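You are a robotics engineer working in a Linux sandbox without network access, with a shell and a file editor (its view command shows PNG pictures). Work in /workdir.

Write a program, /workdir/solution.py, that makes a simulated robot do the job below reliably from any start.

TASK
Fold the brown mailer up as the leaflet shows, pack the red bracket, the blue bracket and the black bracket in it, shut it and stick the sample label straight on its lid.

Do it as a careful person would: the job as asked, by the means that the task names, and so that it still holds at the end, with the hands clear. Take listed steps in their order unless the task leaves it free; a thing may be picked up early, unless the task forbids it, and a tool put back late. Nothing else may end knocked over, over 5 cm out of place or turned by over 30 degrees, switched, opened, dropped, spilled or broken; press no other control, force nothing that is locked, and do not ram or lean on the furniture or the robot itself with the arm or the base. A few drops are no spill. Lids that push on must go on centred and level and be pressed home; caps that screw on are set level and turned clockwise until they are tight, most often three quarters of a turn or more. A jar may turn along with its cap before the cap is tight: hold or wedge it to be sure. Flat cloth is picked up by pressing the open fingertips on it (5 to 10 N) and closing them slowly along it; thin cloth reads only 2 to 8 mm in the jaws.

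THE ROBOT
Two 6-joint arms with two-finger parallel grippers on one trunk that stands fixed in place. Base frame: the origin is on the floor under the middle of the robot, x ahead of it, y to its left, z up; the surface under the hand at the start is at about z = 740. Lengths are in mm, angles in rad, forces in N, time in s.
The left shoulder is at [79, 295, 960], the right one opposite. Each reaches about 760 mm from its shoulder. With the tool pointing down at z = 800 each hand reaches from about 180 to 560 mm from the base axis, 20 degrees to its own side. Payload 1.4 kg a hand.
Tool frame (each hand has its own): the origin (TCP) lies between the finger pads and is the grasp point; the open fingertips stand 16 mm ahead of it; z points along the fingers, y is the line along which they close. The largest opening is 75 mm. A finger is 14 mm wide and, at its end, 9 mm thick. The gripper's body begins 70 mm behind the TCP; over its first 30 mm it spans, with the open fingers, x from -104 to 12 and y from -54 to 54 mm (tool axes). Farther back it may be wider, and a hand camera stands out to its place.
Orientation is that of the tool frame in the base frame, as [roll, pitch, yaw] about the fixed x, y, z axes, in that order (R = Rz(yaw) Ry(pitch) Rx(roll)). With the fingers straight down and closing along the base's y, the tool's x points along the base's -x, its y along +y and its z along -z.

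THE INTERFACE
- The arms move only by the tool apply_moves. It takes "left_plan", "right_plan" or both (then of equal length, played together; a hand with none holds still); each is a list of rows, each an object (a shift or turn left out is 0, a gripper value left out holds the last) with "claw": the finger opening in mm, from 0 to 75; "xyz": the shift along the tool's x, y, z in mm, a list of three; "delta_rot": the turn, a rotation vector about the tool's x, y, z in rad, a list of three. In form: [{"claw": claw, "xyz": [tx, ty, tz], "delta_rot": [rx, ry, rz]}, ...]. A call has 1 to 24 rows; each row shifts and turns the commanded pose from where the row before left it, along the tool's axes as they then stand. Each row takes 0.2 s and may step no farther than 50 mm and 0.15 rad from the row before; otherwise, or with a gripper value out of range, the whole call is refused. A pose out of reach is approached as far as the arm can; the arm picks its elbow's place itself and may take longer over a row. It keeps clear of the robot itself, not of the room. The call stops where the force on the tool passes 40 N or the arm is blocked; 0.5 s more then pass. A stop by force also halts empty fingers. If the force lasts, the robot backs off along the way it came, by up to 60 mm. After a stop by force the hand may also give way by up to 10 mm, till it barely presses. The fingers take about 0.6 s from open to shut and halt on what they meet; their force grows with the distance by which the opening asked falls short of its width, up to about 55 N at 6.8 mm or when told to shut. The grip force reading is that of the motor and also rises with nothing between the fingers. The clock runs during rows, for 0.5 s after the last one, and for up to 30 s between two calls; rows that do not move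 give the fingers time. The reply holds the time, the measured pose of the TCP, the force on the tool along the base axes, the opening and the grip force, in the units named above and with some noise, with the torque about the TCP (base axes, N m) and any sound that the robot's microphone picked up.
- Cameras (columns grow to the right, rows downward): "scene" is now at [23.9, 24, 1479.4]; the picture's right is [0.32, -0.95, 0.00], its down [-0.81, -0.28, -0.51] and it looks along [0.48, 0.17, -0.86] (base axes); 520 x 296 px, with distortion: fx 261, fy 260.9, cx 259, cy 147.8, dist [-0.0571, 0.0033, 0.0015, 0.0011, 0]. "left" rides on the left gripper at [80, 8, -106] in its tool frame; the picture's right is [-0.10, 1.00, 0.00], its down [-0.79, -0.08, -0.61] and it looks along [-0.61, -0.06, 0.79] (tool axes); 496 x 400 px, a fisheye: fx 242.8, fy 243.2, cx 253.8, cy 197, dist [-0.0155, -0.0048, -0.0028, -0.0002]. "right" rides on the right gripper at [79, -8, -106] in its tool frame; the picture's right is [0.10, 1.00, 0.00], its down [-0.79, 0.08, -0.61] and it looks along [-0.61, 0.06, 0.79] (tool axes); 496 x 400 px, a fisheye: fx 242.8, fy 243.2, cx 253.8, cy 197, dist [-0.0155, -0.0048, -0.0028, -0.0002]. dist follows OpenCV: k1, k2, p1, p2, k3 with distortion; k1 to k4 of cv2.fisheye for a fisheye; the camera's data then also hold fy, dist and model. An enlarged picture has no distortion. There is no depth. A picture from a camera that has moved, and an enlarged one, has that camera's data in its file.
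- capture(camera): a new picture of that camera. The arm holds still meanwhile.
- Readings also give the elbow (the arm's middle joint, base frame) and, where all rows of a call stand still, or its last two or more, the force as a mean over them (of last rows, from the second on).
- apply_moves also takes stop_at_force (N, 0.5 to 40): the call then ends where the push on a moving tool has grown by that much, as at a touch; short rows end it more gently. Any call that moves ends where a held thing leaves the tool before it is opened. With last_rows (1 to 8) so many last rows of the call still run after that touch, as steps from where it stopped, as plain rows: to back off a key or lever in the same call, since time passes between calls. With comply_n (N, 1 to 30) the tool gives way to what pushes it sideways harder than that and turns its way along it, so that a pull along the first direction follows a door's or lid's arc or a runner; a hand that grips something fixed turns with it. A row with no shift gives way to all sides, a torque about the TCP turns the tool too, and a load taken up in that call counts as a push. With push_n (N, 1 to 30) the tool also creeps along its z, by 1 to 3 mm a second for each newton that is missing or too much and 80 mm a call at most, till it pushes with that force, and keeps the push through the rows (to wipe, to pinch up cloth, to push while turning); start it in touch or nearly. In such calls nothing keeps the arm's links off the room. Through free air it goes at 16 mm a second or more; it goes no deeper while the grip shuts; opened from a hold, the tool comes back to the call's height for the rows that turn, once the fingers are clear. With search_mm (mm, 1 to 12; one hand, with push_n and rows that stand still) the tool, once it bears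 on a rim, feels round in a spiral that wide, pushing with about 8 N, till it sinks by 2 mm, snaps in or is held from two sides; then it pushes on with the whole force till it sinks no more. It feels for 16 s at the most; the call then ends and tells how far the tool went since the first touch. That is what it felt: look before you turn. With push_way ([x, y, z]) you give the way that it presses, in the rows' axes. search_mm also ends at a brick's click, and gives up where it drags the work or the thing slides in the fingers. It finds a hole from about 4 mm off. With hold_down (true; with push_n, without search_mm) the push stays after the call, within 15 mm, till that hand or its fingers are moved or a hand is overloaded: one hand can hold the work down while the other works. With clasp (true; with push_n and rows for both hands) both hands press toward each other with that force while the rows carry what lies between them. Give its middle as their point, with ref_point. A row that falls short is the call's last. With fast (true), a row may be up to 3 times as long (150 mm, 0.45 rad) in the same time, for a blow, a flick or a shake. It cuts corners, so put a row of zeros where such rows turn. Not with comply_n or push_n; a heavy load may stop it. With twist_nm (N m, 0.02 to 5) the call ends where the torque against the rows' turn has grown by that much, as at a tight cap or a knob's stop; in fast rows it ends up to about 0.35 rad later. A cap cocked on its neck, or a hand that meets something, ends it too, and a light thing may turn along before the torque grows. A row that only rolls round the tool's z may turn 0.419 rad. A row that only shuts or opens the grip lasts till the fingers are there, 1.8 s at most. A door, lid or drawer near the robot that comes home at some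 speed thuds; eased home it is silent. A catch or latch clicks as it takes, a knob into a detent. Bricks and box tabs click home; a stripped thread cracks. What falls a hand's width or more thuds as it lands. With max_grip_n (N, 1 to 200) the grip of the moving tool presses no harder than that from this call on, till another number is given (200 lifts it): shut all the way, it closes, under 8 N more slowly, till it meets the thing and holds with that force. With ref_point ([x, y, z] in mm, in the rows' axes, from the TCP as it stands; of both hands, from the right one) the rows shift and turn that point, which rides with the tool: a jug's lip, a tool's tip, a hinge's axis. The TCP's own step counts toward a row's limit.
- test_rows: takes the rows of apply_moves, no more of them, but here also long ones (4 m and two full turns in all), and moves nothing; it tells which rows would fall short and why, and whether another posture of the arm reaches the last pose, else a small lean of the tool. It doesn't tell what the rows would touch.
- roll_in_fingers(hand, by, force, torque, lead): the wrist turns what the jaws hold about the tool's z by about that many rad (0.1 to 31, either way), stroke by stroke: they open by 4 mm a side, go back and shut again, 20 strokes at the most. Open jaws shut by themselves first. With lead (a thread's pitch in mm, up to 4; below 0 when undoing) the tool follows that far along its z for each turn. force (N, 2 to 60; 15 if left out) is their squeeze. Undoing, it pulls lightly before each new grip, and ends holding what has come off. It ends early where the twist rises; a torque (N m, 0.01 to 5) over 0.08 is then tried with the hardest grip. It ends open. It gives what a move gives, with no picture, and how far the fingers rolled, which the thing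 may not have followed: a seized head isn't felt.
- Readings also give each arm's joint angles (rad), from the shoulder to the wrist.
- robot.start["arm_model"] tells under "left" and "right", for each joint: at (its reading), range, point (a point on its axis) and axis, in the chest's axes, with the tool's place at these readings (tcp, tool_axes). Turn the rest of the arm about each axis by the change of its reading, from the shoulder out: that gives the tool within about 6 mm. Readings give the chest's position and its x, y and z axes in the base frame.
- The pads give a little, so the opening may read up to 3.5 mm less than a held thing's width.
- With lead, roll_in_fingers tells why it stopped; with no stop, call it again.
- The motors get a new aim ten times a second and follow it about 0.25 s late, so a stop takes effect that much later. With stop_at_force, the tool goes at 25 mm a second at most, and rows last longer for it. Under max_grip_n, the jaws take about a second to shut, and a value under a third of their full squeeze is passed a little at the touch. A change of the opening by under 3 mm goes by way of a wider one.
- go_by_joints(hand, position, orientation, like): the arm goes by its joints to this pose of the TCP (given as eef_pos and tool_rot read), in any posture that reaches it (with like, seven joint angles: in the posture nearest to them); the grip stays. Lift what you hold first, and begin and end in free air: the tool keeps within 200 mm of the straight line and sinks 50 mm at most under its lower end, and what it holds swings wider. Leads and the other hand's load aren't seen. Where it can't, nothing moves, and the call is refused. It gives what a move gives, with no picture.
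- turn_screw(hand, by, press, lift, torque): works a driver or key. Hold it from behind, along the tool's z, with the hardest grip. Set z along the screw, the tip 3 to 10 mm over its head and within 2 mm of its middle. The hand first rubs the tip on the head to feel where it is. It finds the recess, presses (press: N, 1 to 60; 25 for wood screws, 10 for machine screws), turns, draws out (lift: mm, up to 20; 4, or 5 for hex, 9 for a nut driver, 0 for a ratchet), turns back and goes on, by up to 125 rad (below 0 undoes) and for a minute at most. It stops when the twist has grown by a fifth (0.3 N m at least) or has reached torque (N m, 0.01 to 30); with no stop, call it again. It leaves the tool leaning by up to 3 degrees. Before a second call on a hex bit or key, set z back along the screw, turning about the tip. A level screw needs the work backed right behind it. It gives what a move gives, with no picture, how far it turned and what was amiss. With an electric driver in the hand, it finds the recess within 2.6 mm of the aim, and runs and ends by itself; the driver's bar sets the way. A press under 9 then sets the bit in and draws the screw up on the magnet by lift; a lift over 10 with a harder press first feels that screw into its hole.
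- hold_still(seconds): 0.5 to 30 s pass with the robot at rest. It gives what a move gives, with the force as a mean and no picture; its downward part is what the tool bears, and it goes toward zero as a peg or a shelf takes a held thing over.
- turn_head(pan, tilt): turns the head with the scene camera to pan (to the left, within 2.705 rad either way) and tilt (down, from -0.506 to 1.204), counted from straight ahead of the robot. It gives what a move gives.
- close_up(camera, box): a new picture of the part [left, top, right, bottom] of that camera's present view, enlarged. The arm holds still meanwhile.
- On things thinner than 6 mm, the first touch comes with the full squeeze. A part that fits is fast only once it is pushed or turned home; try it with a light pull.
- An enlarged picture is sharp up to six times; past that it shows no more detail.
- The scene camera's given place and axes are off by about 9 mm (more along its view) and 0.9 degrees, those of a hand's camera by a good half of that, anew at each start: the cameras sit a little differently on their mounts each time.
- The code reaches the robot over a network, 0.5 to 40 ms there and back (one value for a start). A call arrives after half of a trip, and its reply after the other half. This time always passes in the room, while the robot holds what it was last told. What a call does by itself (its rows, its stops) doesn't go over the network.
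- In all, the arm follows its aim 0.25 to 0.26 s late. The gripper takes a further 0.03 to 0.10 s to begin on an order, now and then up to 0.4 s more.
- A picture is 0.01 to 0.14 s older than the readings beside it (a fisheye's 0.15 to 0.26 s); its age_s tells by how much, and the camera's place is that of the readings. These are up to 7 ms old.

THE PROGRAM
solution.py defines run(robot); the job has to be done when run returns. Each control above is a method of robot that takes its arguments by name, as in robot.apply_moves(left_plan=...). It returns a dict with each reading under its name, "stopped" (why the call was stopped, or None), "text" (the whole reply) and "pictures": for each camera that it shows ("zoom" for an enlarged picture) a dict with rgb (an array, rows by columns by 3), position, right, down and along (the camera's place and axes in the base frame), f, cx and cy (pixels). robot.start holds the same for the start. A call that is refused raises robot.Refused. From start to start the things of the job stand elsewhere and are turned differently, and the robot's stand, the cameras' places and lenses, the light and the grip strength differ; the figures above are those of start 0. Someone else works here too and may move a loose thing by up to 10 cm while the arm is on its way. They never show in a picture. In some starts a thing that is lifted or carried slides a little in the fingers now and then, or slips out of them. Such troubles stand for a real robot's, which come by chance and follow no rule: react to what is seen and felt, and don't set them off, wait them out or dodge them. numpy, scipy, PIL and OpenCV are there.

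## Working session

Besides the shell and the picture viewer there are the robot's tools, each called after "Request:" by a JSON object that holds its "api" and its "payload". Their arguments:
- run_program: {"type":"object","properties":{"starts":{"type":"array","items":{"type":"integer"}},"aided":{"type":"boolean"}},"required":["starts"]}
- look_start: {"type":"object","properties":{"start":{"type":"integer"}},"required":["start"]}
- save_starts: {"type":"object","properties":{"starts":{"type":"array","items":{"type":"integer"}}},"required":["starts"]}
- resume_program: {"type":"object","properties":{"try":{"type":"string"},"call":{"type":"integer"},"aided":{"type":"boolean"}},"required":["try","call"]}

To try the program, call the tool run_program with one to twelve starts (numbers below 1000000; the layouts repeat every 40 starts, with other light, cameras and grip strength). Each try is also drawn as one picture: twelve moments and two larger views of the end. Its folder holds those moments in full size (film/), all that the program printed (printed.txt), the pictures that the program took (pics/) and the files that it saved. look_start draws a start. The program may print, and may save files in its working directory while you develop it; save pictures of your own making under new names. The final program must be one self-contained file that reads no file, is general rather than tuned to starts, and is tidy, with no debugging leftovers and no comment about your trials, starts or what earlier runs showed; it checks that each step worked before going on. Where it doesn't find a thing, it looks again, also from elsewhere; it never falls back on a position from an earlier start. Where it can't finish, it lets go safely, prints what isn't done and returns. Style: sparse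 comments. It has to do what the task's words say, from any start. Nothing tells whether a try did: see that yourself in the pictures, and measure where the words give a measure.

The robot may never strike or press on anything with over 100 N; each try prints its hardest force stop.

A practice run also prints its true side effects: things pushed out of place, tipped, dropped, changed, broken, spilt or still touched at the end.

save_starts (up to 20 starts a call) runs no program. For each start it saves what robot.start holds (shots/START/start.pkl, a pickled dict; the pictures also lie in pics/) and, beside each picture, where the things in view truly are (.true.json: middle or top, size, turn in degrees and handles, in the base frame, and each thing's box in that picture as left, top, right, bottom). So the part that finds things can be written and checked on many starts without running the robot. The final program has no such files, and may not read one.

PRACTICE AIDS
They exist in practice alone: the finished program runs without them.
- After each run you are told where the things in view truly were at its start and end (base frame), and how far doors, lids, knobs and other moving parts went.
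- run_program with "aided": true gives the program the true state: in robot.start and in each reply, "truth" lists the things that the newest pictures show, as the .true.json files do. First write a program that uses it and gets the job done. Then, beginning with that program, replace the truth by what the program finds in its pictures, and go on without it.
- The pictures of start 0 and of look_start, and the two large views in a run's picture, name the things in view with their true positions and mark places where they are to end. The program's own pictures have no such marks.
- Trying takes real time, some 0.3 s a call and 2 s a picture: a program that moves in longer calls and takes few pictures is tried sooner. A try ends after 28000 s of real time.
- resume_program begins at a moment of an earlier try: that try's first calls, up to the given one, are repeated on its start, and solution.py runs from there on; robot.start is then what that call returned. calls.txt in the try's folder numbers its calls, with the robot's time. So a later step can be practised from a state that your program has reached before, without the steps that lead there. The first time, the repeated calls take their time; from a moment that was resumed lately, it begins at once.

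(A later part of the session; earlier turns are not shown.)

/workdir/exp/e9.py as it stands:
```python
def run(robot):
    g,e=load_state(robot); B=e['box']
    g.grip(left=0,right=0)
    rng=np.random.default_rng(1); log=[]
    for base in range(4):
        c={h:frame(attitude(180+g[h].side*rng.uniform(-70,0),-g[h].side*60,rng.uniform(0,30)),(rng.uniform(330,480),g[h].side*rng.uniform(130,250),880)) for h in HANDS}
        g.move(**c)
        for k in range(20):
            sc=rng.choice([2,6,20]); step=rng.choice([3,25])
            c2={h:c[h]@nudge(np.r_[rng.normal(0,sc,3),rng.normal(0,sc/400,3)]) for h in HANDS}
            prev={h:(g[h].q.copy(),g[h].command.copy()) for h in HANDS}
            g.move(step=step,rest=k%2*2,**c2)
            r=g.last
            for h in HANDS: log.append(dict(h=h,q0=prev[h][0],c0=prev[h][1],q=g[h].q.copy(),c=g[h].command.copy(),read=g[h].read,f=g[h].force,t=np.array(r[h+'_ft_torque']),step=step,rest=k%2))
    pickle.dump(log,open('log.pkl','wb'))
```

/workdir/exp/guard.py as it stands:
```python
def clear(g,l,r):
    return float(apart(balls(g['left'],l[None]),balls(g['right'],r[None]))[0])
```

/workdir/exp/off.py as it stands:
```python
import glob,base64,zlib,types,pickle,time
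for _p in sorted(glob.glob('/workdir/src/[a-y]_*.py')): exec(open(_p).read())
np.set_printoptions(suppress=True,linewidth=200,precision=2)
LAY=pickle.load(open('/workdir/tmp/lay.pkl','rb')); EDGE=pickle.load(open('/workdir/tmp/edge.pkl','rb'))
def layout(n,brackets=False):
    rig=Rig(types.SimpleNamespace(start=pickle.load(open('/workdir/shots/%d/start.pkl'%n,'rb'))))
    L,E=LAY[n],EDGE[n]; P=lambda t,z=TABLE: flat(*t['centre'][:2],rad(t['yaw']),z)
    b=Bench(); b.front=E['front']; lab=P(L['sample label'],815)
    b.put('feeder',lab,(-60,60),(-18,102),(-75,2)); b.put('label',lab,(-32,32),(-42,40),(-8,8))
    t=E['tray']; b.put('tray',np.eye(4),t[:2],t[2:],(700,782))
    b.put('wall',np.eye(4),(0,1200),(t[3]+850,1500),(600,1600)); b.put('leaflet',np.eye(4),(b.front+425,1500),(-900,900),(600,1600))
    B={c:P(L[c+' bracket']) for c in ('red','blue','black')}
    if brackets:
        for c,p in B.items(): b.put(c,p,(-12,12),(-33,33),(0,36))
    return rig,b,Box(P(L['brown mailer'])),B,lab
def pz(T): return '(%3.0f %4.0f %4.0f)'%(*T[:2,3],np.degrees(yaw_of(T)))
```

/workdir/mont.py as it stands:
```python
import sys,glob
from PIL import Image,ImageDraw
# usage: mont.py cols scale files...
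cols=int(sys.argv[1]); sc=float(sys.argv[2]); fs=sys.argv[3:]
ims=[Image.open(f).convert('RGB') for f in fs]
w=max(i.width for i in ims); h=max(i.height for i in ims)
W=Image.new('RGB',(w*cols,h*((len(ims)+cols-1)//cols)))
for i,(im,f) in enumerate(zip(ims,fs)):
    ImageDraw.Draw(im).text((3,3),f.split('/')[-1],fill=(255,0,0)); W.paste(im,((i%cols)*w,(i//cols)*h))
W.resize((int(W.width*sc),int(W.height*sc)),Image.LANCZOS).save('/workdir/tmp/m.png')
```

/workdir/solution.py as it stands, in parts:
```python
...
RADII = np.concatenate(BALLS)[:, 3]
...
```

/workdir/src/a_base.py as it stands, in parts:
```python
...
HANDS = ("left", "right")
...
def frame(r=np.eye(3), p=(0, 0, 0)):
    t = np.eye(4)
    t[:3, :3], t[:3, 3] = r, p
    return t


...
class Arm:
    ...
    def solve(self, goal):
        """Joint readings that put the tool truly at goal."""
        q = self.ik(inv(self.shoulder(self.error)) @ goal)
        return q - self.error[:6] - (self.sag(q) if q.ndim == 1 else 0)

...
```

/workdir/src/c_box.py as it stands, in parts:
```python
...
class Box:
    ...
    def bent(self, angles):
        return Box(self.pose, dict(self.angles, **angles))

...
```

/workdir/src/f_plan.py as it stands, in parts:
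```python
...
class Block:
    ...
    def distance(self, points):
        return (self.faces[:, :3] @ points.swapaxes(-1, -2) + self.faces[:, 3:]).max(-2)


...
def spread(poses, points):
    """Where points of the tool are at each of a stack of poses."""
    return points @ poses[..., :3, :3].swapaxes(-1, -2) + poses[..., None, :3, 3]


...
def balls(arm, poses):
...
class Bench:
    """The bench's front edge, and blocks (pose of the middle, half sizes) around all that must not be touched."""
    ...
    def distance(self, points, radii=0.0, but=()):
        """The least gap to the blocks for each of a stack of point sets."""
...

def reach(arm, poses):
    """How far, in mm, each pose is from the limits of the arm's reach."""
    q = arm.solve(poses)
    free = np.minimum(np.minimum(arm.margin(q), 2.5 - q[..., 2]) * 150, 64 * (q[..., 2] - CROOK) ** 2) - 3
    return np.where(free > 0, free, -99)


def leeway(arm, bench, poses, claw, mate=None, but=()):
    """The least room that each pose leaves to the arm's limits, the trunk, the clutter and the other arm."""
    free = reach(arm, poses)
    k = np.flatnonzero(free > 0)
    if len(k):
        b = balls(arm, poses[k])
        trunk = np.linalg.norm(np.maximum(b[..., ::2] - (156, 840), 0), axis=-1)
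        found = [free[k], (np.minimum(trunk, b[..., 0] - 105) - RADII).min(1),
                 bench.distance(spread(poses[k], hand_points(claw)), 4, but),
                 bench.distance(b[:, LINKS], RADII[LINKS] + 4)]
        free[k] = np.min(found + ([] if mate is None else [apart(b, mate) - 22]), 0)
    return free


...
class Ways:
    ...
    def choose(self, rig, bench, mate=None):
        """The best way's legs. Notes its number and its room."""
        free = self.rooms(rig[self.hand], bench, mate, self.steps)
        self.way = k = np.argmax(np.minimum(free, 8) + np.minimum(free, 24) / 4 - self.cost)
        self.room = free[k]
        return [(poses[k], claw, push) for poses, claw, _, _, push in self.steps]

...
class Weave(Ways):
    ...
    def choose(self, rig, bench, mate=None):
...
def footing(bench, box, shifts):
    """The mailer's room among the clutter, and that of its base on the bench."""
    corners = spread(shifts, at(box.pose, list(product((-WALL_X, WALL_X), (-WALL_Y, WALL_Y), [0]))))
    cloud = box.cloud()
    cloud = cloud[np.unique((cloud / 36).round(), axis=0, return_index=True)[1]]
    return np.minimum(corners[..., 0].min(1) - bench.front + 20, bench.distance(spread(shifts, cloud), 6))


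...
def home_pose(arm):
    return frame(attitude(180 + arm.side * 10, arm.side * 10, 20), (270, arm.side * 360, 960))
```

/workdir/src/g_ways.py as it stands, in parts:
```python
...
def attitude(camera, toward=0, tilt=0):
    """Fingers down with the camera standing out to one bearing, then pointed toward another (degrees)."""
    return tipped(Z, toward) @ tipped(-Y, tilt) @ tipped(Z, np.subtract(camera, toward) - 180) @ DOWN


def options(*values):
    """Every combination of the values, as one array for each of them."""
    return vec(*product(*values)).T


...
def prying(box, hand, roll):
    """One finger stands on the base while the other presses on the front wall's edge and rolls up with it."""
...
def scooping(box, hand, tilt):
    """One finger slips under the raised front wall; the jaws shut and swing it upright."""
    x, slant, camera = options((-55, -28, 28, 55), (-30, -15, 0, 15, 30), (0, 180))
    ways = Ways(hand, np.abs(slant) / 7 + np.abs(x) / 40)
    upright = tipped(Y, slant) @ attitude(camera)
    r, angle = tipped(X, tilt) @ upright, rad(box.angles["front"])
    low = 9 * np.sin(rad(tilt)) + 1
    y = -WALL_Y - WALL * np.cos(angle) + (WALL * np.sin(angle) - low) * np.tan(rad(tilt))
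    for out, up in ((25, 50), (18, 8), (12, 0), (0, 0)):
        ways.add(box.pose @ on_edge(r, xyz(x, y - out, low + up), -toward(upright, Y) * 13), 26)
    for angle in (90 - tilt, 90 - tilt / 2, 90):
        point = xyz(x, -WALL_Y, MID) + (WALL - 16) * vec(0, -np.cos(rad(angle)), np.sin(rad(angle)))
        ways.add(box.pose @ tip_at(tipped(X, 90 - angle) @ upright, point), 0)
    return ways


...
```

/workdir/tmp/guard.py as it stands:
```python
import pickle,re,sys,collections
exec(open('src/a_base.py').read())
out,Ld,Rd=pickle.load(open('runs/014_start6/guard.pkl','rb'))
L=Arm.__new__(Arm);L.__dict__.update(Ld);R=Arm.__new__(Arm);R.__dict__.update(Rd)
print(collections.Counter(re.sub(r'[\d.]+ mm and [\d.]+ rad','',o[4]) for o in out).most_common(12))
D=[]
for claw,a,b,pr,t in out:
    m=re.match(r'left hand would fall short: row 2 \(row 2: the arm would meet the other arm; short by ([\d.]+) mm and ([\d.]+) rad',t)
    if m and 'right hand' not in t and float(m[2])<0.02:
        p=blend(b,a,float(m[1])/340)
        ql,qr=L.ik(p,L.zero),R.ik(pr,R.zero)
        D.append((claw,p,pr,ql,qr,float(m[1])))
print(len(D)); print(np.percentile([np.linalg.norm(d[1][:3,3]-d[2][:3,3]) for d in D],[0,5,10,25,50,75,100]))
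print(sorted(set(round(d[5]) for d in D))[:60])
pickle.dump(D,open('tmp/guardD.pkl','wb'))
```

View /workdir/tmp/m.png

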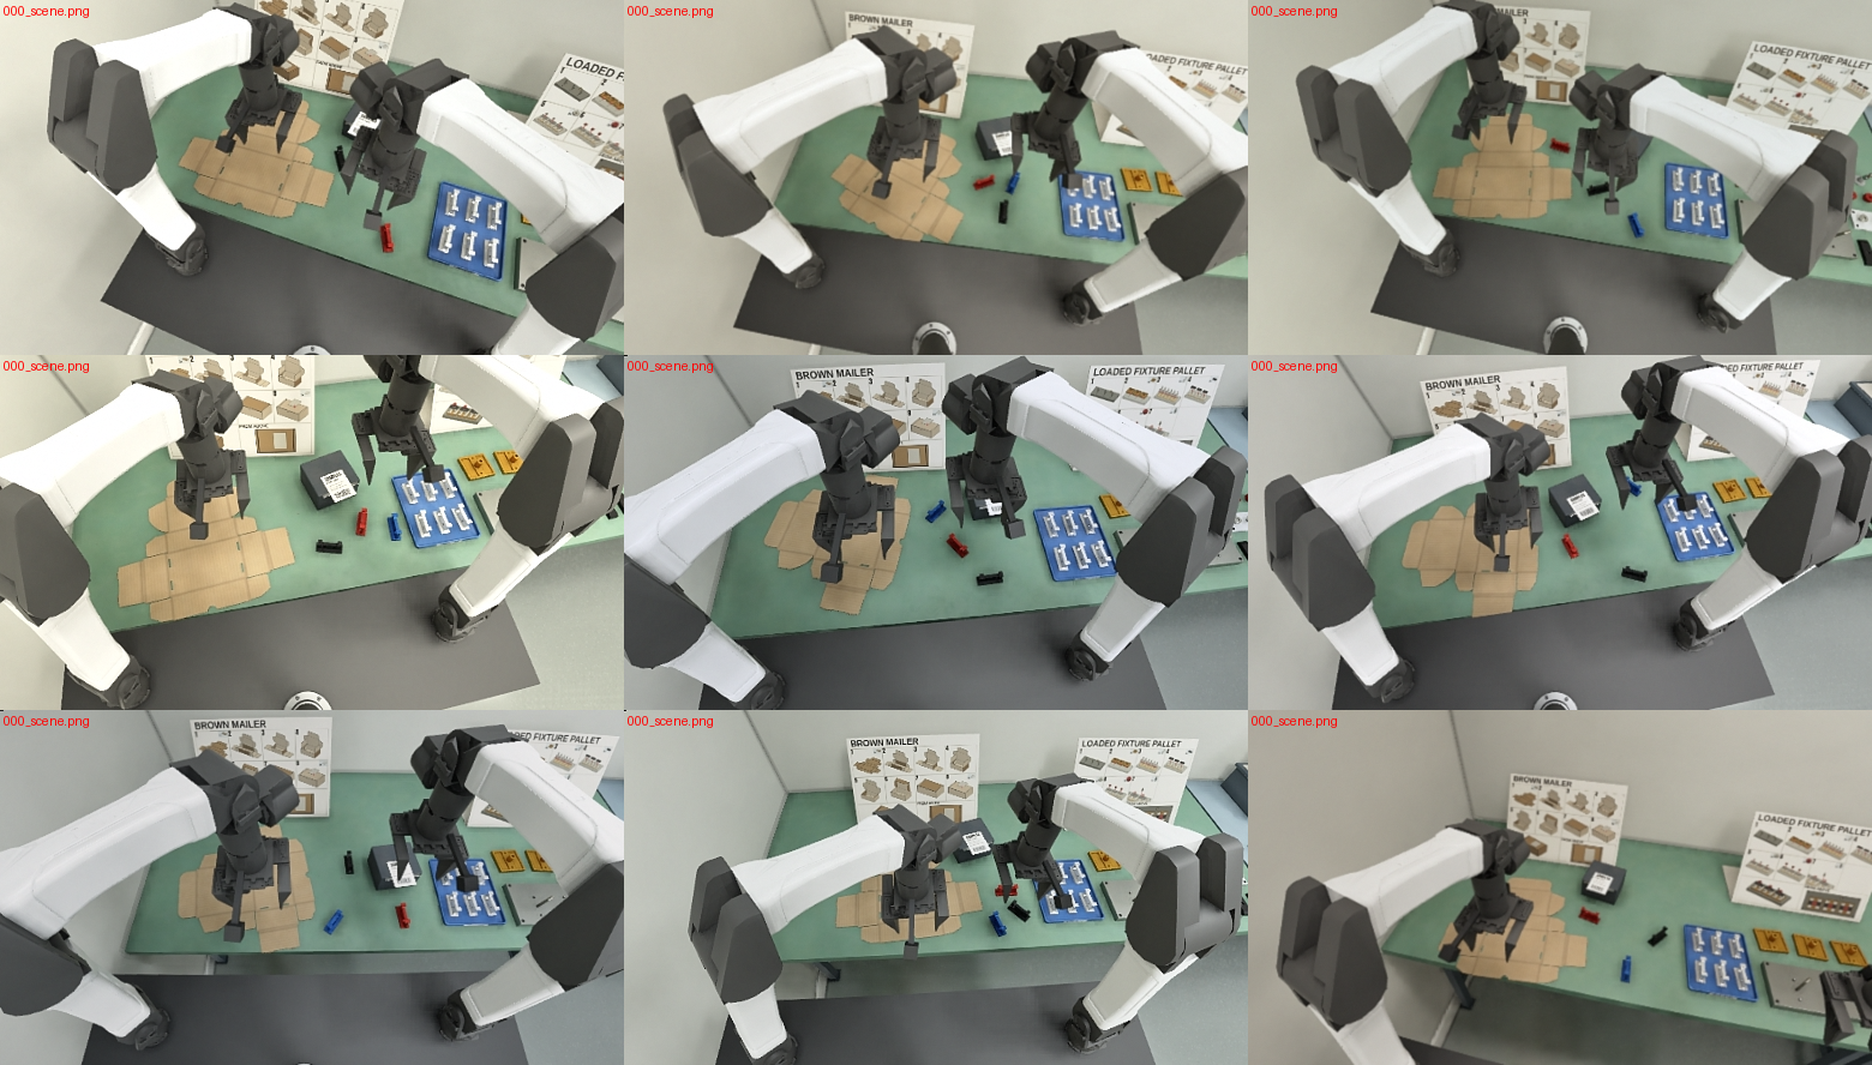

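```bash
cd /workdir && cat runs/*/printed.txt | grep '^  \[' | sed 's/^  \[[0-9]*\] //; s/[0-9.]\+/N/g' | sort | uniq -c | sort -rn | head -30; head -30 runs/113_start6/calls.txt | cut -c1-200; tail -3 runs/113_start6/calls.txt | cut -c1-200; du -sh runs; df -h . | tail -1
```

```text
     36 None ['stops so far: N, the hardest at N N']
      9 stopped in row N (right hand): the held thing left the tool; the commanded pose is now the measured one ['stopped in row N (right hand): the held thing left the tool; the commanded pose is now the measured one']
      9 None ['left hand out of reach, approached as far as the arm can: row N (row N: the arm would meet the other arm; short by N mm and N rad)']
      8 left hand out of reach, approached as far as the arm can: row N (row N: the arm would meet the other arm; short by N mm and N rad)
      5 stopped in row N (left hand): the force on the tool passed its limit at N N (the readings are from after the stop); the commanded pose is now the measured one ['stopped in row N (left hand): the force on the tool passed its limit at N N (the readings are from after the stop); the commanded pose is now the measured one']
      3 stopped in row N (right hand): the force on the tool passed its limit at N N (the readings are from after the stop); the commanded pose is now the measured one ['stopped in row N (right hand): the force on the tool passed its limit at N N (the readings are from after the stop); the commanded pose is now the measured one']
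      3 right hand out of reach, approached as far as the arm can: row N (row N: the arm would meet the other arm; short by N mm and N rad)
      3 None ["right hand out of reach, approached as far as the arm can: row N (row N: the arm would meet the robot's body; short by N mm and N rad)"]
      2 None ['heard: click, click']
      1 the left forearm leant on something, up to N N | stopped in row N (left hand): the arm was blocked
      1 the left forearm leant on something, up to N N
      1 stopped in row N (right hand): the arm was blocked; the commanded pose is now the measured one ['stopped in row N (right hand): the arm was blocked; the commanded pose is now the measured one']
      1 stopped in row N (right hand): the arm was blocked (hand on something outside); the commanded pose is now the measured one ['stopped in row N (right hand): the arm was blocked (hand on something outside); the commanded pose is now the measured one']
      1 stopped in row N (left hand): the held thing left the tool
      1 stopped in row N (left hand): the force on the tool passed its limit at N N (the readings are from after the stop); the commanded pose is now the measured one ['stops so far: N, the hardest at N N', 'stopped in row N (left hand): the force on the tool passed its limit at N N (the readings are from after the stop); the commanded pose is now the measured one']
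      1 stopped in row N (left hand): the force on the tool passed its limit at N N (the readings are from after the stop)
      1 stopped in row N (left hand): the arm was blocked (hand on something outside); the commanded pose is now the measured one ['stopped in row N (left hand): the arm was blocked (hand on something outside); the commanded pose is now the measured one']
      1 left hand out of reach, approached as far as the arm can: row N (row N: joint N at its end (N is at the shoulder); short by N mm and N rad)
      1 heard: click, click | stopped in row N (left hand): the held thing left the tool
      1 None ['right hand out of reach, approached as far as the arm can: row N (row N: the arm would meet the other arm; short by N mm and N rad)']
      1 None ['right hand out of reach, approached as far as the arm can: row N (row N: joint N at its end (N is at the shoulder); short by N mm and N rad)']
1 1.6 s go_by_joints
2 2.6 s go_by_joints
3 2.6 s capture
4 6.1 s close_up
5 9.4 s go_by_joints
6 10.6 s hold_still
7 10.6 s capture
8 12.2 s go_by_joints
9 13.3 s hold_still
10 13.3 s capture
11 15.2 s go_by_joints
12 16.4 s hold_still
13 16.4 s capture
14 17.9 s go_by_joints
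15 19.0 s hold_still
16 19.0 s capture
17 20.8 s go_by_joints
18 21.9 s hold_still
19 21.9 s capture
20 23.6 s go_by_joints
21 24.8 s hold_still
22 24.8 s capture
23 26.2 s go_by_joints
24 27.3 s hold_still
25 27.3 s capture
26 28.6 s go_by_joints
27 29.8 s hold_still
28 29.8 s capture
29 31.6 s go_by_joints
30 32.7 s hold_still
705 1067.4 s apply_moves
706 1067.4 s close_up
707 1067.4 s capture
318M	runs
/dev/vda        252G  1.8G   80G   3% /
```

```bash
cd /workdir && for r in 041 054 057 074 078 085 087 098 099 100 108 112; do echo $r $(ls runs/${r}_*/pics/*.png | wc -l) $(ls runs/${r}_*/*.state | xargs -n1 basename); done; ls runs/087_*/pics | head -60 | tr '\n' ' '; python3 mont.py 4 0.95 $(ls runs/087_*/pics/*left.png | sed -n '2p;4p;6p;8p') $(ls runs/100_*/pics/*left.png | sed -n '2p;4p') $(ls runs/100_*/pics/*right.png | sed -n '2p;4p') $(ls runs/100_*/pics/*zoom.png | head -2) $(ls runs/057_*/pics/*zoom.png | head -2)
```

```text
041 0 carried.state
054 0 front.state
057 0 earheld.state
074 0 curl.state hooked.state raised.state side.state
078 0 ears.state hooked.state raised.state side.state walls.state
085 0 side.state
087 0 hooked.state side.state tray.state
098 23 held.state packed.state tuck.state wing.state
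099 34 flaps.state pushed.state wings.state
100 50 flaps.state pushed.state stop.state tuck.state wing.state wings.state
108 19 shut.state
112 19 label.state shut.statels: cannot access 'runs/041_*/pics/*.png': No such file or directory
ls: cannot access 'runs/054_*/pics/*.png': No such file or directory
ls: cannot access 'runs/057_*/pics/*.png': No such file or directory
ls: cannot access 'runs/074_*/pics/*.png': No such file or directory
ls: cannot access 'runs/078_*/pics/*.png': No such file or directory
ls: cannot access 'runs/085_*/pics/*.png': No such file or directory
ls: cannot access 'runs/087_*/pics/*.png': No such file or directory
ls: cannot access 'runs/087_*/pics': No such file or directory
ls: cannot access 'runs/087_*/pics/*left.png': No such file or directory
ls: cannot access 'runs/057_*/pics/*zoom.png': No such file or directory
```

View /workdir/tmp/m.png

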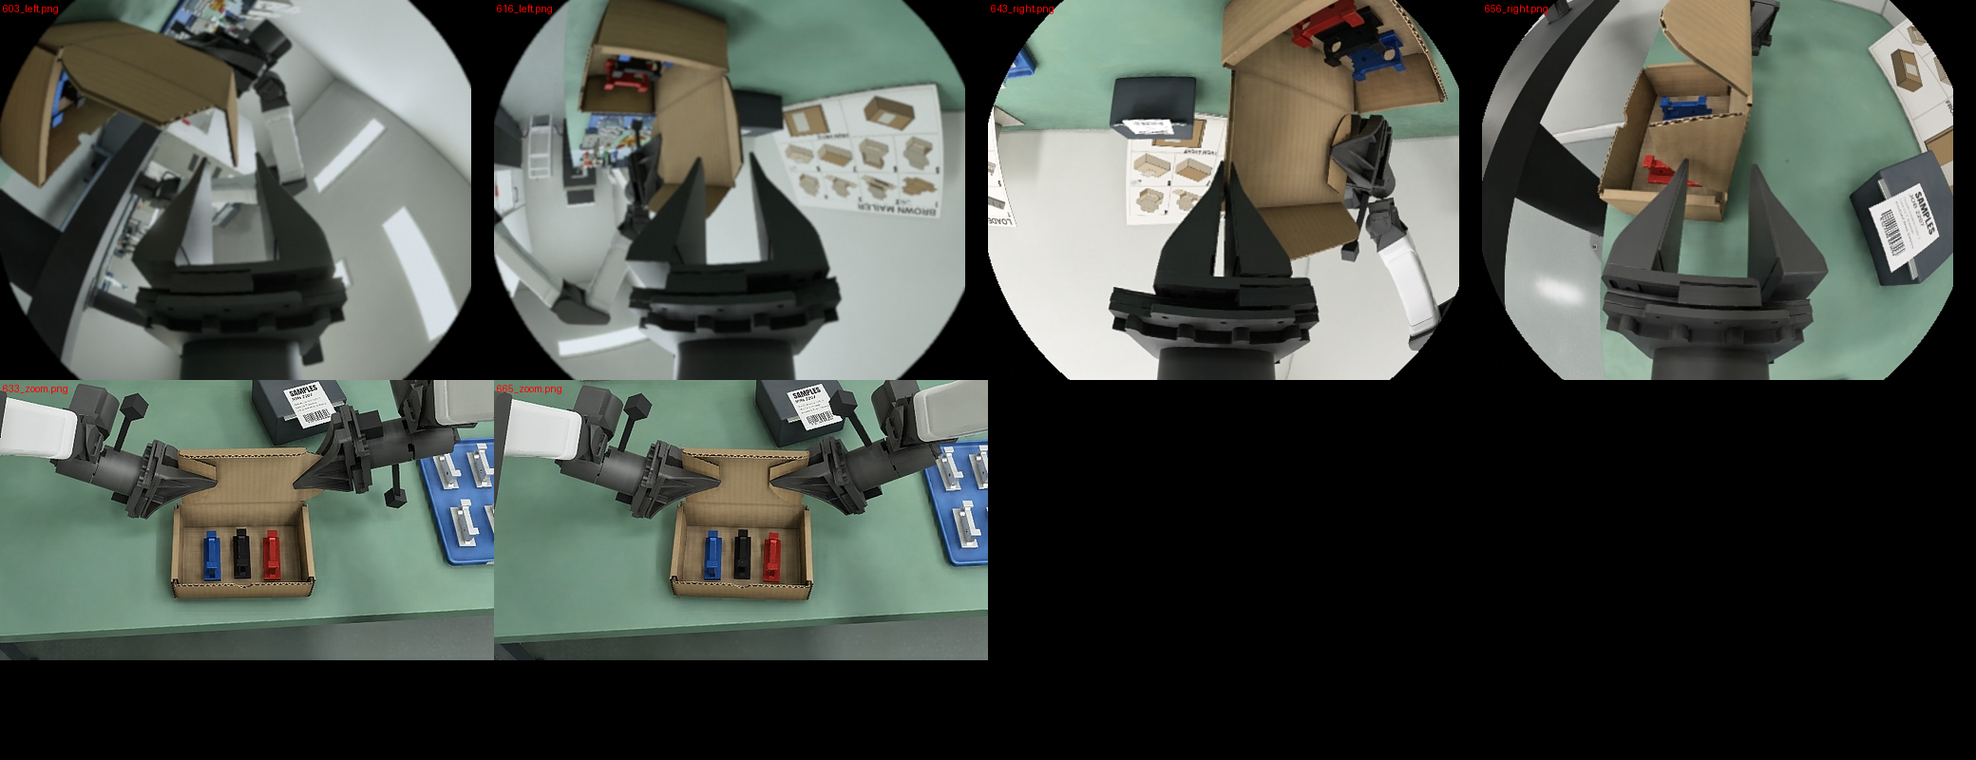

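```bash
cd /workdir && cat > tmp/p5.py <<'E'
exec(open('/workdir/exp/off.py').read())
for n in range(40):
    rig,b,box,B,lab=layout(n); line='%2d %s fr%d'%(n,pz(box.pose),b.front)
    for h in HANDS:
        line+=' | '+h[0]
        for r in (14,22,30,40):
            w=prying(box,h,r); w.choose(rig,b); line+=' %3.0f'%max(w.room,-9)
        line+=' /'
        for t in (25,32,38,45):
            w=scooping(box.bent({'front':55-t}),h,t); w.choose(rig,b); line+=' %3.0f'%max(w.room,-9)
    print(line)
a=rig['left']
for p in ((270,360,960),(300,330,1040),(330,330,1080),(300,330,1080),(280,330,1060)):
    for t in (20,35,50,65): 
        P=frame(attitude(180,0,t),p); print(p,t,a.solve(P),leeway(a,Bench(),P[None],75))
print(a.limits.T)
E
python3 tmp/p5.py
```

```text
 0 (455  314 -106) fr290 | l  48  45  29   9 /  21  25  18   9 | r  -9  -9  -9  -9 /  -9  -9  -9  -9
 1 (345  305  -87) fr190 | l  17  11  11  11 /  -5  -9  -9  -9 | r  -9  -9  -9  -9 /  -9  -9  -9  -9
 2 (447  358  -94) fr285 | l  48  45  32   7 /  22  24  13   3 | r  -9  -9  -9  -9 /  -9  -9  -9  -9
 3 (495  240   34) fr240 | l  24  24  24  24 /  -9  -9  -9  -9 | r  -9  -9  -9  -9 /  -9  -9  -9  -9
 4 (465  251  -92) fr285 | l  48  45  21  -9 /  22   6   1  -4 | r  -9  -9  -9  -9 /  -9  -9  -9  -9
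 5 (407  179 -103) fr255 | l  28  28  28  11 /   8   5   0  -9 | r  40  25  32   9 /  28  14   0  -9
 6 (451   53  -86) fr295 | l  48  31  27  11 /  41  37  34  25 | r  33  39  18  -9 /  32  32  32  19
 7 (503  136  -20) fr290 | l  30  30  30  30 /  31  23  25  18 | r  -9  -9  -9  -9 /  15  15  15  15
 8 (417  227 -102) fr245 | l  33  33  33  10 /   7   5   1  -9 | r  20   5  -9  -9 /  22  18  -1  -9
 9 (477  277  -74) fr355 | l  40  40  26   7 /  23  22  22  19 | r  -9  -9  -9  -9 /  -9  -9  -9  -9
10 (409   98  -73) fr260 | l  48  45  41  34 /  41  32  34  26 | r  27  24  -2  -9 /  35  24  13  -4
11 (323  171 -112) fr200 | l  17  13  11   7 /  -9  -9  -9  -9 | r  30  28  22  23 /  -9  -9  -9  -9
12 (531   77   11) fr300 | l  26  26  26  26 /  -9  -9  -9  -9 | r  25  29   9  -9 /  18  18  24   7
13 (378  186  -81) fr255 | l  24  24  24  24 /  20  18   5  -4 | r  32  21  -9  -9 /  20   5  -9  -9
14 (427  281 -118) fr290 | l  48  45  37  14 /  25  25  22  19 | r  -9  -9  -9  -9 /  -9  -9  -9  -9
15 (405  302  -69) fr315 | l  45  45  41  18 /  22  25  22  19 | r  -9  -9  -9  -9 /  -9  -9  -9  -9
16 (478  246 -131) fr340 | l  48  38  22  29 /  28  16  22   8 | r  -9  -9  -9  -9 /  -9  -9  -9  -9
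17 (479  167  -66) fr285 | l  48  45  26  30 /  41  37  34  29 | r  -9  -9  -9  -9 /   8   6   6   6
18 (419  288  -78) fr290 | l  29  29  29  12 /  25  14   6  -4 | r  -9  -9  -9  -9 /  -9  -9  -9  -9
19 (438  272   53) fr250 | l  48  45  41  35 /   7  -9  -9  -9 | r  -9  -9  -9  -9 /  -9  -9  -9  -9
20 (326  261  -81) fr205 | l  32  32  29  24 /  -6  -6  -9  -9 | r  21  -9  -9  -9 /  -9  -9  -9  -9
21 (491  282   18) fr250 | l  35  35  35  35 /  29  32  28  -9 | r  -9  -9  -9  -9 /  -9  -9  -9  -9
22 (376  210 -119) fr235 | l  25  25  25  18 /   9   5   1  -4 | r  28  28  28  28 /   3  -9  -9  -9
23 (315  187  -85) fr200 | l  28  28  28  28 /  -6  -9  -9  -9 | r  40  39  30  17 /  -9  -9  -9  -9
24 (501  293  -87) fr355 | l  48  37   8  -9 /  26  19   5  -4 | r  -9  -9  -9  -9 /  -9  -9  -9  -9
25 (445  152  -15) fr195 | l  48  45  41  35 /  23  36  33  20 | r  14  -9  -9  -9 /  27  25  21  14
26 (359  222 -115) fr245 | l  19  19  19  19 /   8   5   1  -4 | r  30  30  30  24 /  -9  -9  -9  -9
27 (505  308  -86) fr365 | l  48  34  11  -9 /  26  19   4  -4 | r  -9  -9  -9  -9 /  -9  -9  -9  -9
28 (420  157  -74) fr320 | l  48  45  41  31 /  41  37  34  28 | r  24   3   3  -9 /  35  35  22  12
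29 (486  194   18) fr270 | l  26  26  26  26 /  22  -9  -9  -9 | r  -9  -9  -9  -9 /  22   9  -4  -9
30 (429  249 -115) fr245 | l  48  45  34  20 /  25  14   5  -4 | r   1  -9  -9  -9 /   6   2  -9  -9
31 (462   99   10) fr225 | l  31  31  31  31 /  -9  -9  -9  -9 | r  22  32  26  -9 /  34  34  33  28
32 (440  287  -79) fr365 | l  31  31  31  11 /  28  20  10   1 | r  -9  -9  -9  -9 /  -9  -9  -9  -9
33 (400  306 -115) fr240 | l  48  45  41  23 /  28  25  14   0 | r  -9  -9  -9  -9 /  -9  -9  -9  -9
34 (514  278   41) fr295 | l  36  36  36  34 /   7  -9  -9  -9 | r  -9  -9  -9  -9 /  -9  -9  -9  -9
35 (448  314  -90) fr280 | l  48  45  28   4 /   8   5   1  -4 | r  -9  -9  -9  -9 /  -9  -9  -9  -9
36 (458  269  -71) fr355 | l  26  26  26  15 /  23  26  22  19 | r  -9  -9  -9  -9 /  -9  -9  -9  -9
37 (501  258  -85) fr415 | l  48  41  13  -9 /  29  25  22  14 | r  -9  -9  -9  -9 /  -9  -9  -9  -9
38 (404   88  -58) fr250 | l  48  45  41  35 /  41  37  34  28 | r  25  14  -9  -9 /  41  26  13   3
39 (395  105   -8) fr200 | l  30  30  30  30 /  24  12  10   7 | r  31  28  11  -9 /  24  12   4  -9
(270, 360, 960) 20 [-0.3  -0.36  2.19  0.97  1.47 -0.28] [-18.34]
(270, 360, 960) 35 [-0.38 -0.61  2.39  0.77  1.36 -0.32] [-73.19]
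(270, 360, 960) 50 [-0.5  -0.85  2.59  0.59  1.2  -0.33] [-99.]
(270, 360, 960) 65 [-0.66 -1.11  2.8   0.4   0.98 -0.32] [-99.]
(300, 330, 1040) 20 [-0.13 -0.24  1.79  1.24  1.53 -0.12] [9.63]
(300, 330, 1040) 35 [-0.16 -0.48  2.02  0.99  1.48 -0.14] [-49.75]
(300, 330, 1040) 50 [-0.21 -0.72  2.25  0.74  1.41 -0.14] [-101.66]
(300, 330, 1040) 65 [-0.27 -0.96  2.48  0.49  1.32 -0.12] [-99.]
(330, 330, 1080) 20 [-0.12 -0.09  1.49  1.38  1.53 -0.11] [20.1]
(330, 330, 1080) 35 [-0.14 -0.33  1.76  1.09  1.49 -0.12] [-16.6]
(330, 330, 1080) 50 [-0.17 -0.56  2.03  0.8   1.44 -0.11] [-70.79]
(330, 330, 1080) 65 [-0.21 -0.79  2.29  0.5   1.38 -0.09] [-114.23]
(300, 330, 1080) 20 [-0.13 -0.19  1.58  1.39  1.53 -0.12] [15.81]
(300, 330, 1080) 35 [-0.16 -0.43  1.82  1.14  1.48 -0.14] [-43.96]
(300, 330, 1080) 50 [-0.21 -0.67  2.06  0.87  1.41 -0.14] [-96.42]
(300, 330, 1080) 65 [-0.27 -0.9   2.31  0.6   1.32 -0.12] [-137.61]
(280, 330, 1060) 20 [-0.15 -0.29  1.74  1.34  1.52 -0.14] [-6.57]
(280, 330, 1060) 35 [-0.18 -0.53  1.95  1.1   1.46 -0.15] [-64.93]
(280, 330, 1060) 50 [-0.24 -0.77  2.17  0.87  1.38 -0.16] [-115.42]
(280, 330, 1060) 65 [-0.33 -1.01  2.4   0.63  1.27 -0.14] [-153.46]
[[-2.58 -1.54  0.03 -1.54  0.03 -2.06]
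 [ 3.02  2.06  3.05  1.54  3.11  2.06]]
```

```bash
cd /workdir && cat tmp/tr.py | head -30; grep -l test_rows exp/*.py; grep -h -B8 -A8 test_rows exp/e9.py | head -60; grep -h "robot's body" runs/*/printed.txt | head -5 | cut -c1-420
```

```text
exec(open('/workdir/exp/off.py').read())
g,e=offline('runs/058_start6/walls.state'); A=g['right']
D=pickle.load(open('runs/060_start6/trunk.pkl','rb'))
import collections,re
print(collections.Counter(re.sub(r'[\d.]+','',t)[:110] for q,P,t in D))
bad=np.array(['body' in t for q,P,t in D]); B=balls(A,np.array([P for q,P,t in D]))
def f(x0,z0,z1=0):
    d=np.stack([B[...,0]-x0,np.maximum(B[...,2]-z0,z1-B[...,2])],-1); return (np.linalg.norm(np.maximum(d,0),axis=-1)+np.minimum(d.max(-1),0)-RADII).min(1)
res=sorted((((f(x0,z0,z1)<0)!=bad).sum(),((f(x0,z0,z1)>0)&bad).sum(),x0,z0,z1) for x0 in range(100,200,4) for z0 in range(840,1100,10) for z1 in (0,800,850,880))
print(bad.sum(),res[:12])
c=f(*res[0][2:]); print(np.sort(c[bad])[-8:],np.sort(c[~bad])[:8])
q=vec(1.15,0.9,2.03,-1.02,2.29,-0.75); B=balls(A,A.fk(q)[None]); print(f(*res[0][2:]))
for (q,P,t),b,cc in zip(D,bad,c):
    if b or cc<0:
        bb=balls(A,P[None])[0]; k=(bb[:,0]-RADII).argmin(); print(int(b),q,P[:3,3].round(),'c%.0f'%cc,k,bb[k].round(),re.findall(r'short by [^;]*',t))
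for B0,th,p in ((flat(440,200,rad(-125)),130,9),(flat(440,200,rad(-125)),140,8),(flat(460,200,rad(-125)),140,8),(flat(460,200,rad(-125)),146,6)):
    P=gripping(Box(B0@hinge(vec(0,-WALL_Y,0),X,rad(p)),{'back':th}),'right back ear',(22,22),35); q=A.solve(P); bb=balls(A,A.fk(q)[None])[0]; k=(bb[:,0]-RADII).argmin(); print(q,k,bb[k],bb[9])
exp/e29.py
exp/e8.py
  [254] None ["right hand out of reach, approached as far as the arm can: row 3 (row 3: the arm would meet the robot's body; short by 3.0 mm and 0.052 rad)"]
  [247] None ["right hand out of reach, approached as far as the arm can: row 1 (row 1: the arm would meet the robot's body; short by 3.0 mm and 0.035 rad)"]
  [249] None ["right hand out of reach, approached as far as the arm can: row 1 (row 1: the arm would meet the robot's body; short by 4.0 mm and 0.035 rad)"]
```

```bash
cd /workdir && cat exp/e29.py; ls runs/060_start6; cat > tmp/tr2.py <<'E'
exec(open('/workdir/exp/off.py').read())
rig,b,box,B,lab=layout(6); A=rig['right']
D=pickle.load(open('runs/060_start6/trunk.pkl','rb'))
import re
print(len(D))
for q,P,t in D:
    bb=balls(A,P[None])[0]; k=(bb[:,0]-RADII).argmin()
    if 'body' in t or bb[k,0]-RADII[k]<110: print(int('body' in t),q,k,bb[k].round(),RADII[k],re.findall(r'short by [^;)]*',t))
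E
python3 tmp/tr2.py | sort | head -70
```

```text
def run(robot):
    d=Dev(robot); g=d.g; A=g['right']; rs=np.random.RandomState(1); out=[]
    travel(g,'right',frame(attitude(210,30,25),(400,-120,930)),0,d.box.cloud())
    while len(out)<160:
        q=vec(rs.uniform(0.5,1.45),rs.uniform(0.2,1.5),rs.uniform(1.0,2.45),rs.uniform(-1.5,1.0),rs.uniform(1.0,2.7),rs.uniform(-1.5,1.5))
        P=A.fk(q)
        if A.margin(q)<0.05 or P[2,2]>0 or not 760<P[2,3]<950 or np.abs(A.ik(P)-q).max()>0.05: continue
        b=balls(A,P[None])[0]
        if not 90<(b[:,0]-RADII).min()<190 or apart(b[None],balls(g['left'],g['left'].read[None]))[0]<30: continue
        s=inv(A.command)@P
        r=robot.test_rows(right_plan=[{'xyz':s[:3,3].tolist(),'delta_rot':rotvec(s[:3,:3]).tolist()}])
        out.append((q,P,r['text']))
    pickle.dump(out,open('trunk.pkl','wb'))
    for o in out[:6]: print(o[2][:300])
calls.txt
film.png
printed.txt
solution.py
trunk.pkl
0 [ 1.08  0.21  2.43 -0.28  1.52  0.5 ] 9 [113. -57. 869.] 10.0 []
0 [ 1.15  0.37  2.45 -0.45  1.6  -0.88] 14 [139. -50. 986.] 33.0 []
0 [ 1.19  0.61  2.28 -1.05  2.6   1.41] 14 [143.  -8. 953.] 33.0 []
0 [ 1.21  0.63  2.29 -1.33  1.98 -0.48] 14 [136.  -9. 948.] 33.0 []
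0 [ 1.22  0.5   2.17 -0.87  1.14  0.04] 14 [141.  14. 999.] 33.0 []
0 [ 1.23  1.29  1.06 -0.28  1.41  1.36] 9 [115. 272. 831.] 10.0 []
0 [ 1.25  0.72  2.29 -0.78  1.98 -1.45] 14 [125.  -8. 918.] 33.0 []
0 [ 1.26  0.24  2.12  0.33  1.44 -0.73] 18 [ 120. -114. 1147.] 29.0 []
0 [ 1.27  0.37  1.78  0.75  2.31 -0.24] 18 [ 131.  -72. 1163.] 29.0 []
0 [ 1.27  0.56  1.86  0.3   2.32 -0.62] 14 [ 139.   67. 1029.] 33.0 []
0 [ 1.27  0.57  1.85 -0.55  1.3  -0.24] 14 [ 142.   74. 1036.] 33.0 []
0 [ 1.31  0.55  1.91  0.06  1.69 -1.35] 14 [ 124.   64. 1024.] 33.0 []
0 [ 1.35  1.04  1.14 -0.12  1.22 -1.14] 3 [105. 286. 943.] 6.0 []
0 [ 1.36  0.97  1.11  0.83  1.92 -0.08] 14 [ 130.  181. 1032.] 33.0 []
0 [1.01 0.39 2.32 0.89 2.46 0.58] 9 [ 104. -204.  916.] 10.0 []
0 [1.13 0.57 1.59 0.62 1.21 1.03] 9 [ 103.   78. 1004.] 10.0 []
0 [1.14 0.45 2.3  0.87 2.63 0.69] 9 [ 103. -195.  892.] 10.0 []
0 [1.16 0.51 2.09 0.84 2.39 0.69] 9 [ 105. -126.  884.] 10.0 []
0 [1.18 0.65 1.33 0.8  1.67 0.95] 9 [117. 109. 981.] 10.0 []
0 [1.23 0.27 1.8  0.5  2.1  1.29] 9 [108. 106. 983.] 10.0 []
0 [1.34 0.78 1.3  0.08 2.08 0.58] 14 [ 136.  154. 1078.] 33.0 []
0 [1.36 0.95 1.   0.04 1.56 0.08] 14 [ 134.  191. 1076.] 33.0 []
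1 [ 0.57  1.12  2.22  0.95  2.05 -0.83] 3 [ 149. -212.  743.] 6.0 ['short by 21.0 mm and 0.122 rad']
1 [ 0.65  1.13  2.41  0.82  2.53 -1.12] 3 [ 119. -278.  772.] 6.0 ['short by 37.0 mm and 0.279 rad']
1 [ 1.03  0.95  2.13 -1.25  1.15  1.33] 9 [125.  77. 826.] 10.0 ['short by 32.0 mm and 0.122 rad']
1 [ 1.05  0.62  2.02  0.79  1.12 -0.96] 3 [138.  18. 885.] 6.0 ['short by 30.0 mm and 0.175 rad']
1 [ 1.1   0.97  1.7  -0.6   1.04  0.75] 9 [157. 110. 798.] 10.0 ['short by 28.0 mm and 0.07 rad']
1 [ 1.18  0.29  2.29 -0.11  1.18 -0.12] 18 [ 133. -125. 1122.] 29.0 ['short by 7.0 mm and 0.017 rad']
1 [ 1.2   0.66  2.44 -0.62  2.66  1.08] 14 [125. -45. 919.] 33.0 ['short by 23.0 mm and 0.105 rad']
1 [ 1.21  0.89  2.08 -0.96  1.88  0.94] 9 [124. 130. 759.] 10.0 ['short by 94.0 mm and 0.227 rad']
1 [ 1.22  0.62  2.16  0.78  1.87 -0.21] 14 [139.   4. 956.] 33.0 ['short by 33.0 mm and 0.157 rad']
1 [ 1.23  0.65  2.23 -0.43  2.4   0.38] 14 [135.   4. 943.] 33.0 ['short by 18.0 mm and 0.052 rad']
1 [ 1.23  1.24  1.25 -0.41  1.45  1.36] 9 [112. 255. 816.] 10.0 ['short by 23.0 mm and 0.052 rad']
1 [ 1.25  0.98  2.06 -1.44  1.43 -1.37] 14 [136.  29. 870.] 33.0 ['short by 5.0 mm and 0.035 rad']
1 [ 1.26  1.02  1.79 -0.33  2.63 -0.63] 14 [149.  82. 878.] 33.0 ['short by 7.0 mm and 0.035 rad']
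1 [ 1.31  1.    1.83 -0.88  1.23 -1.31] 14 [130.  80. 886.] 33.0 ['short by 50.0 mm and 0.244 rad']
1 [0.74 1.13 2.24 0.83 2.62 0.54] 9 [ 114. -254.  845.] 10.0 ['short by 23.0 mm and 0.122 rad']
1 [0.78 0.57 2.22 0.91 1.36 1.18] 9 [119. -57. 925.] 10.0 ['short by 47.0 mm and 0.209 rad']
1 [0.97 0.28 2.42 0.64 1.64 0.14] 9 [ 103. -210.  929.] 10.0 ['short by 13.0 mm and 0.035 rad']
1 [1.17 0.63 1.97 0.45 1.15 0.03] 9 [129. -81. 871.] 10.0 ['short by 59.0 mm and 0.175 rad']
160
```

```bash
cd /workdir && python3 - <<'E'
s=open('src/f_plan.py').read()
s=s.replace("""        trunk = np.linalg.norm(np.maximum(b[..., ::2] - (156, 840), 0), axis=-1)
        found = [free[k], (np.minimum(trunk, b[..., 0] - 105) - RADII).min(1),
""","""        found = [free[k], (trunk_gap(b) - RADII).min(1),
""")
s=s.replace("""def reach(arm, poses):""","""def trunk_gap(points):
    x, y, z = np.moveaxis(points, -1, 0)
    stand = np.hypot(np.maximum(x - 156, 0), np.maximum(z - 840, 0))
    return np.minimum(stand, np.hypot(np.maximum(x - 105, 0), np.maximum(np.minimum(np.abs(y) - 240, z - 1000), 0)))


def reach(arm, poses):""")
s=s.replace("""    return np.minimum(corners[..., 0].min(1) - bench.front + 20, bench.distance(spread(shifts, cloud), 6))""","""    cloud = spread(shifts, cloud)
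    return np.min([corners[..., 0].min(1) - bench.front + 20, bench.distance(cloud, 6), trunk_gap(cloud).min(1)], 0)""")
s=s.replace("attitude(180 + arm.side * 10, arm.side * 10, 20), (270, arm.side * 360, 960))","attitude(180, 0, 22), (310, arm.side * 335, 1050))")
open('src/f_plan.py','w').write(s)
s=open('src/g_ways.py').read()
s=s.replace("options((-55, -28, 28, 55), (-30, -15, 0, 15, 30), (0, 180))","options((-68, -48, -28, 28, 48, 68), (-40, -27, -14, 0, 14, 27, 40), (0, 180))")
s=s.replace("((25, 50), (18, 8), (12, 0), (0, 0))","((12, 50), (14, 8), (10, 0), (0, 0))")
open('src/g_ways.py','w').write(s)
E
cat > tmp/p5.py <<'E'
exec(open('/workdir/exp/off.py').read())
for n in (1,11,20,23,3,19,34,5,8,22,26,35,4):
    rig,b,box,B,lab=layout(n); line='%2d %s fr%d'%(n,pz(box.pose),b.front)
    for h in HANDS:
        line+=' | '+h[0]
        for r in (40,50):
            w=prying(box,h,r); w.choose(rig,b); line+=' %3.0f'%max(w.room,-9)
        line+=' /'
        for t in (5,10,15,20,25,32):
            w=scooping(box.bent({'front':55-t}),h,t); w.choose(rig,b); line+=' %3.0f'%max(w.room,-9)
    print(line)
print(leeway(rig['left'],Bench(),home_pose(rig['left'])[None],75))
E
python3 tmp/p5.py
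```

```text
 1 (345  305  -87) fr190 | l  11   3 /  20  18  14   7  -2  -9 | r  -9  -9 /  27  26  25  13   3  -9
11 (323  171 -112) fr200 | l   7   2 /  15   7  -7  -8  -9  -9 | r  23  23 /  20  13   9   4  -9  -9
20 (326  261  -81) fr205 | l  24   6 /  28  21  14   4  -6  -6 | r  -9  -9 /  26  26  21   9  -0  -9
23 (315  187  -85) fr200 | l  28  13 /  25  17   7  -1  -6  -9 | r  17  -9 /  20  15   6  -9  -9  -9
 3 (495  240   34) fr240 | l  24  24 /  18   8   8  -0  -9  -9 | r  -9  -9 /  10   3  -4  -9  -9  -9
19 (438  272   53) fr250 | l  35  21 /  33  27  23  16  13  -9 | r  -9  -9 /  27  26  25  24  23  17
34 (514  278   41) fr295 | l  34  27 /  31  23  25  24  11  -9 | r  -9  -9 /  -9   1   1   1   1   1
 5 (407  179 -103) fr255 | l  11  -9 /  23  22  24  22  12  10 | r   9  -9 /  36  36  36  36  36  23
 8 (417  227 -102) fr245 | l  10  -9 /  23  28  16  13  13  10 | r  -9  -9 /  28  28  28  28  28  26
22 (376  210 -119) fr235 | l  18   2 /  25  30  32  23  15  10 | r  28  24 /  34  26  19  11   8   3
26 (359  222 -115) fr245 | l  19   2 /  23  24  15  15  13  10 | r  24  24 /  25  19  16  10   7  -9
35 (448  314  -90) fr280 | l   4  -9 /  31  27  25  21   9  10 | r  -9  -9 /   2   2   2   2   2   2
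 4 (465  251  -92) fr285 | l  -9  -9 /  36  33  24  23  28  12 | r  -9  -9 /  27  26  25  24  23  20
[41.39]
```

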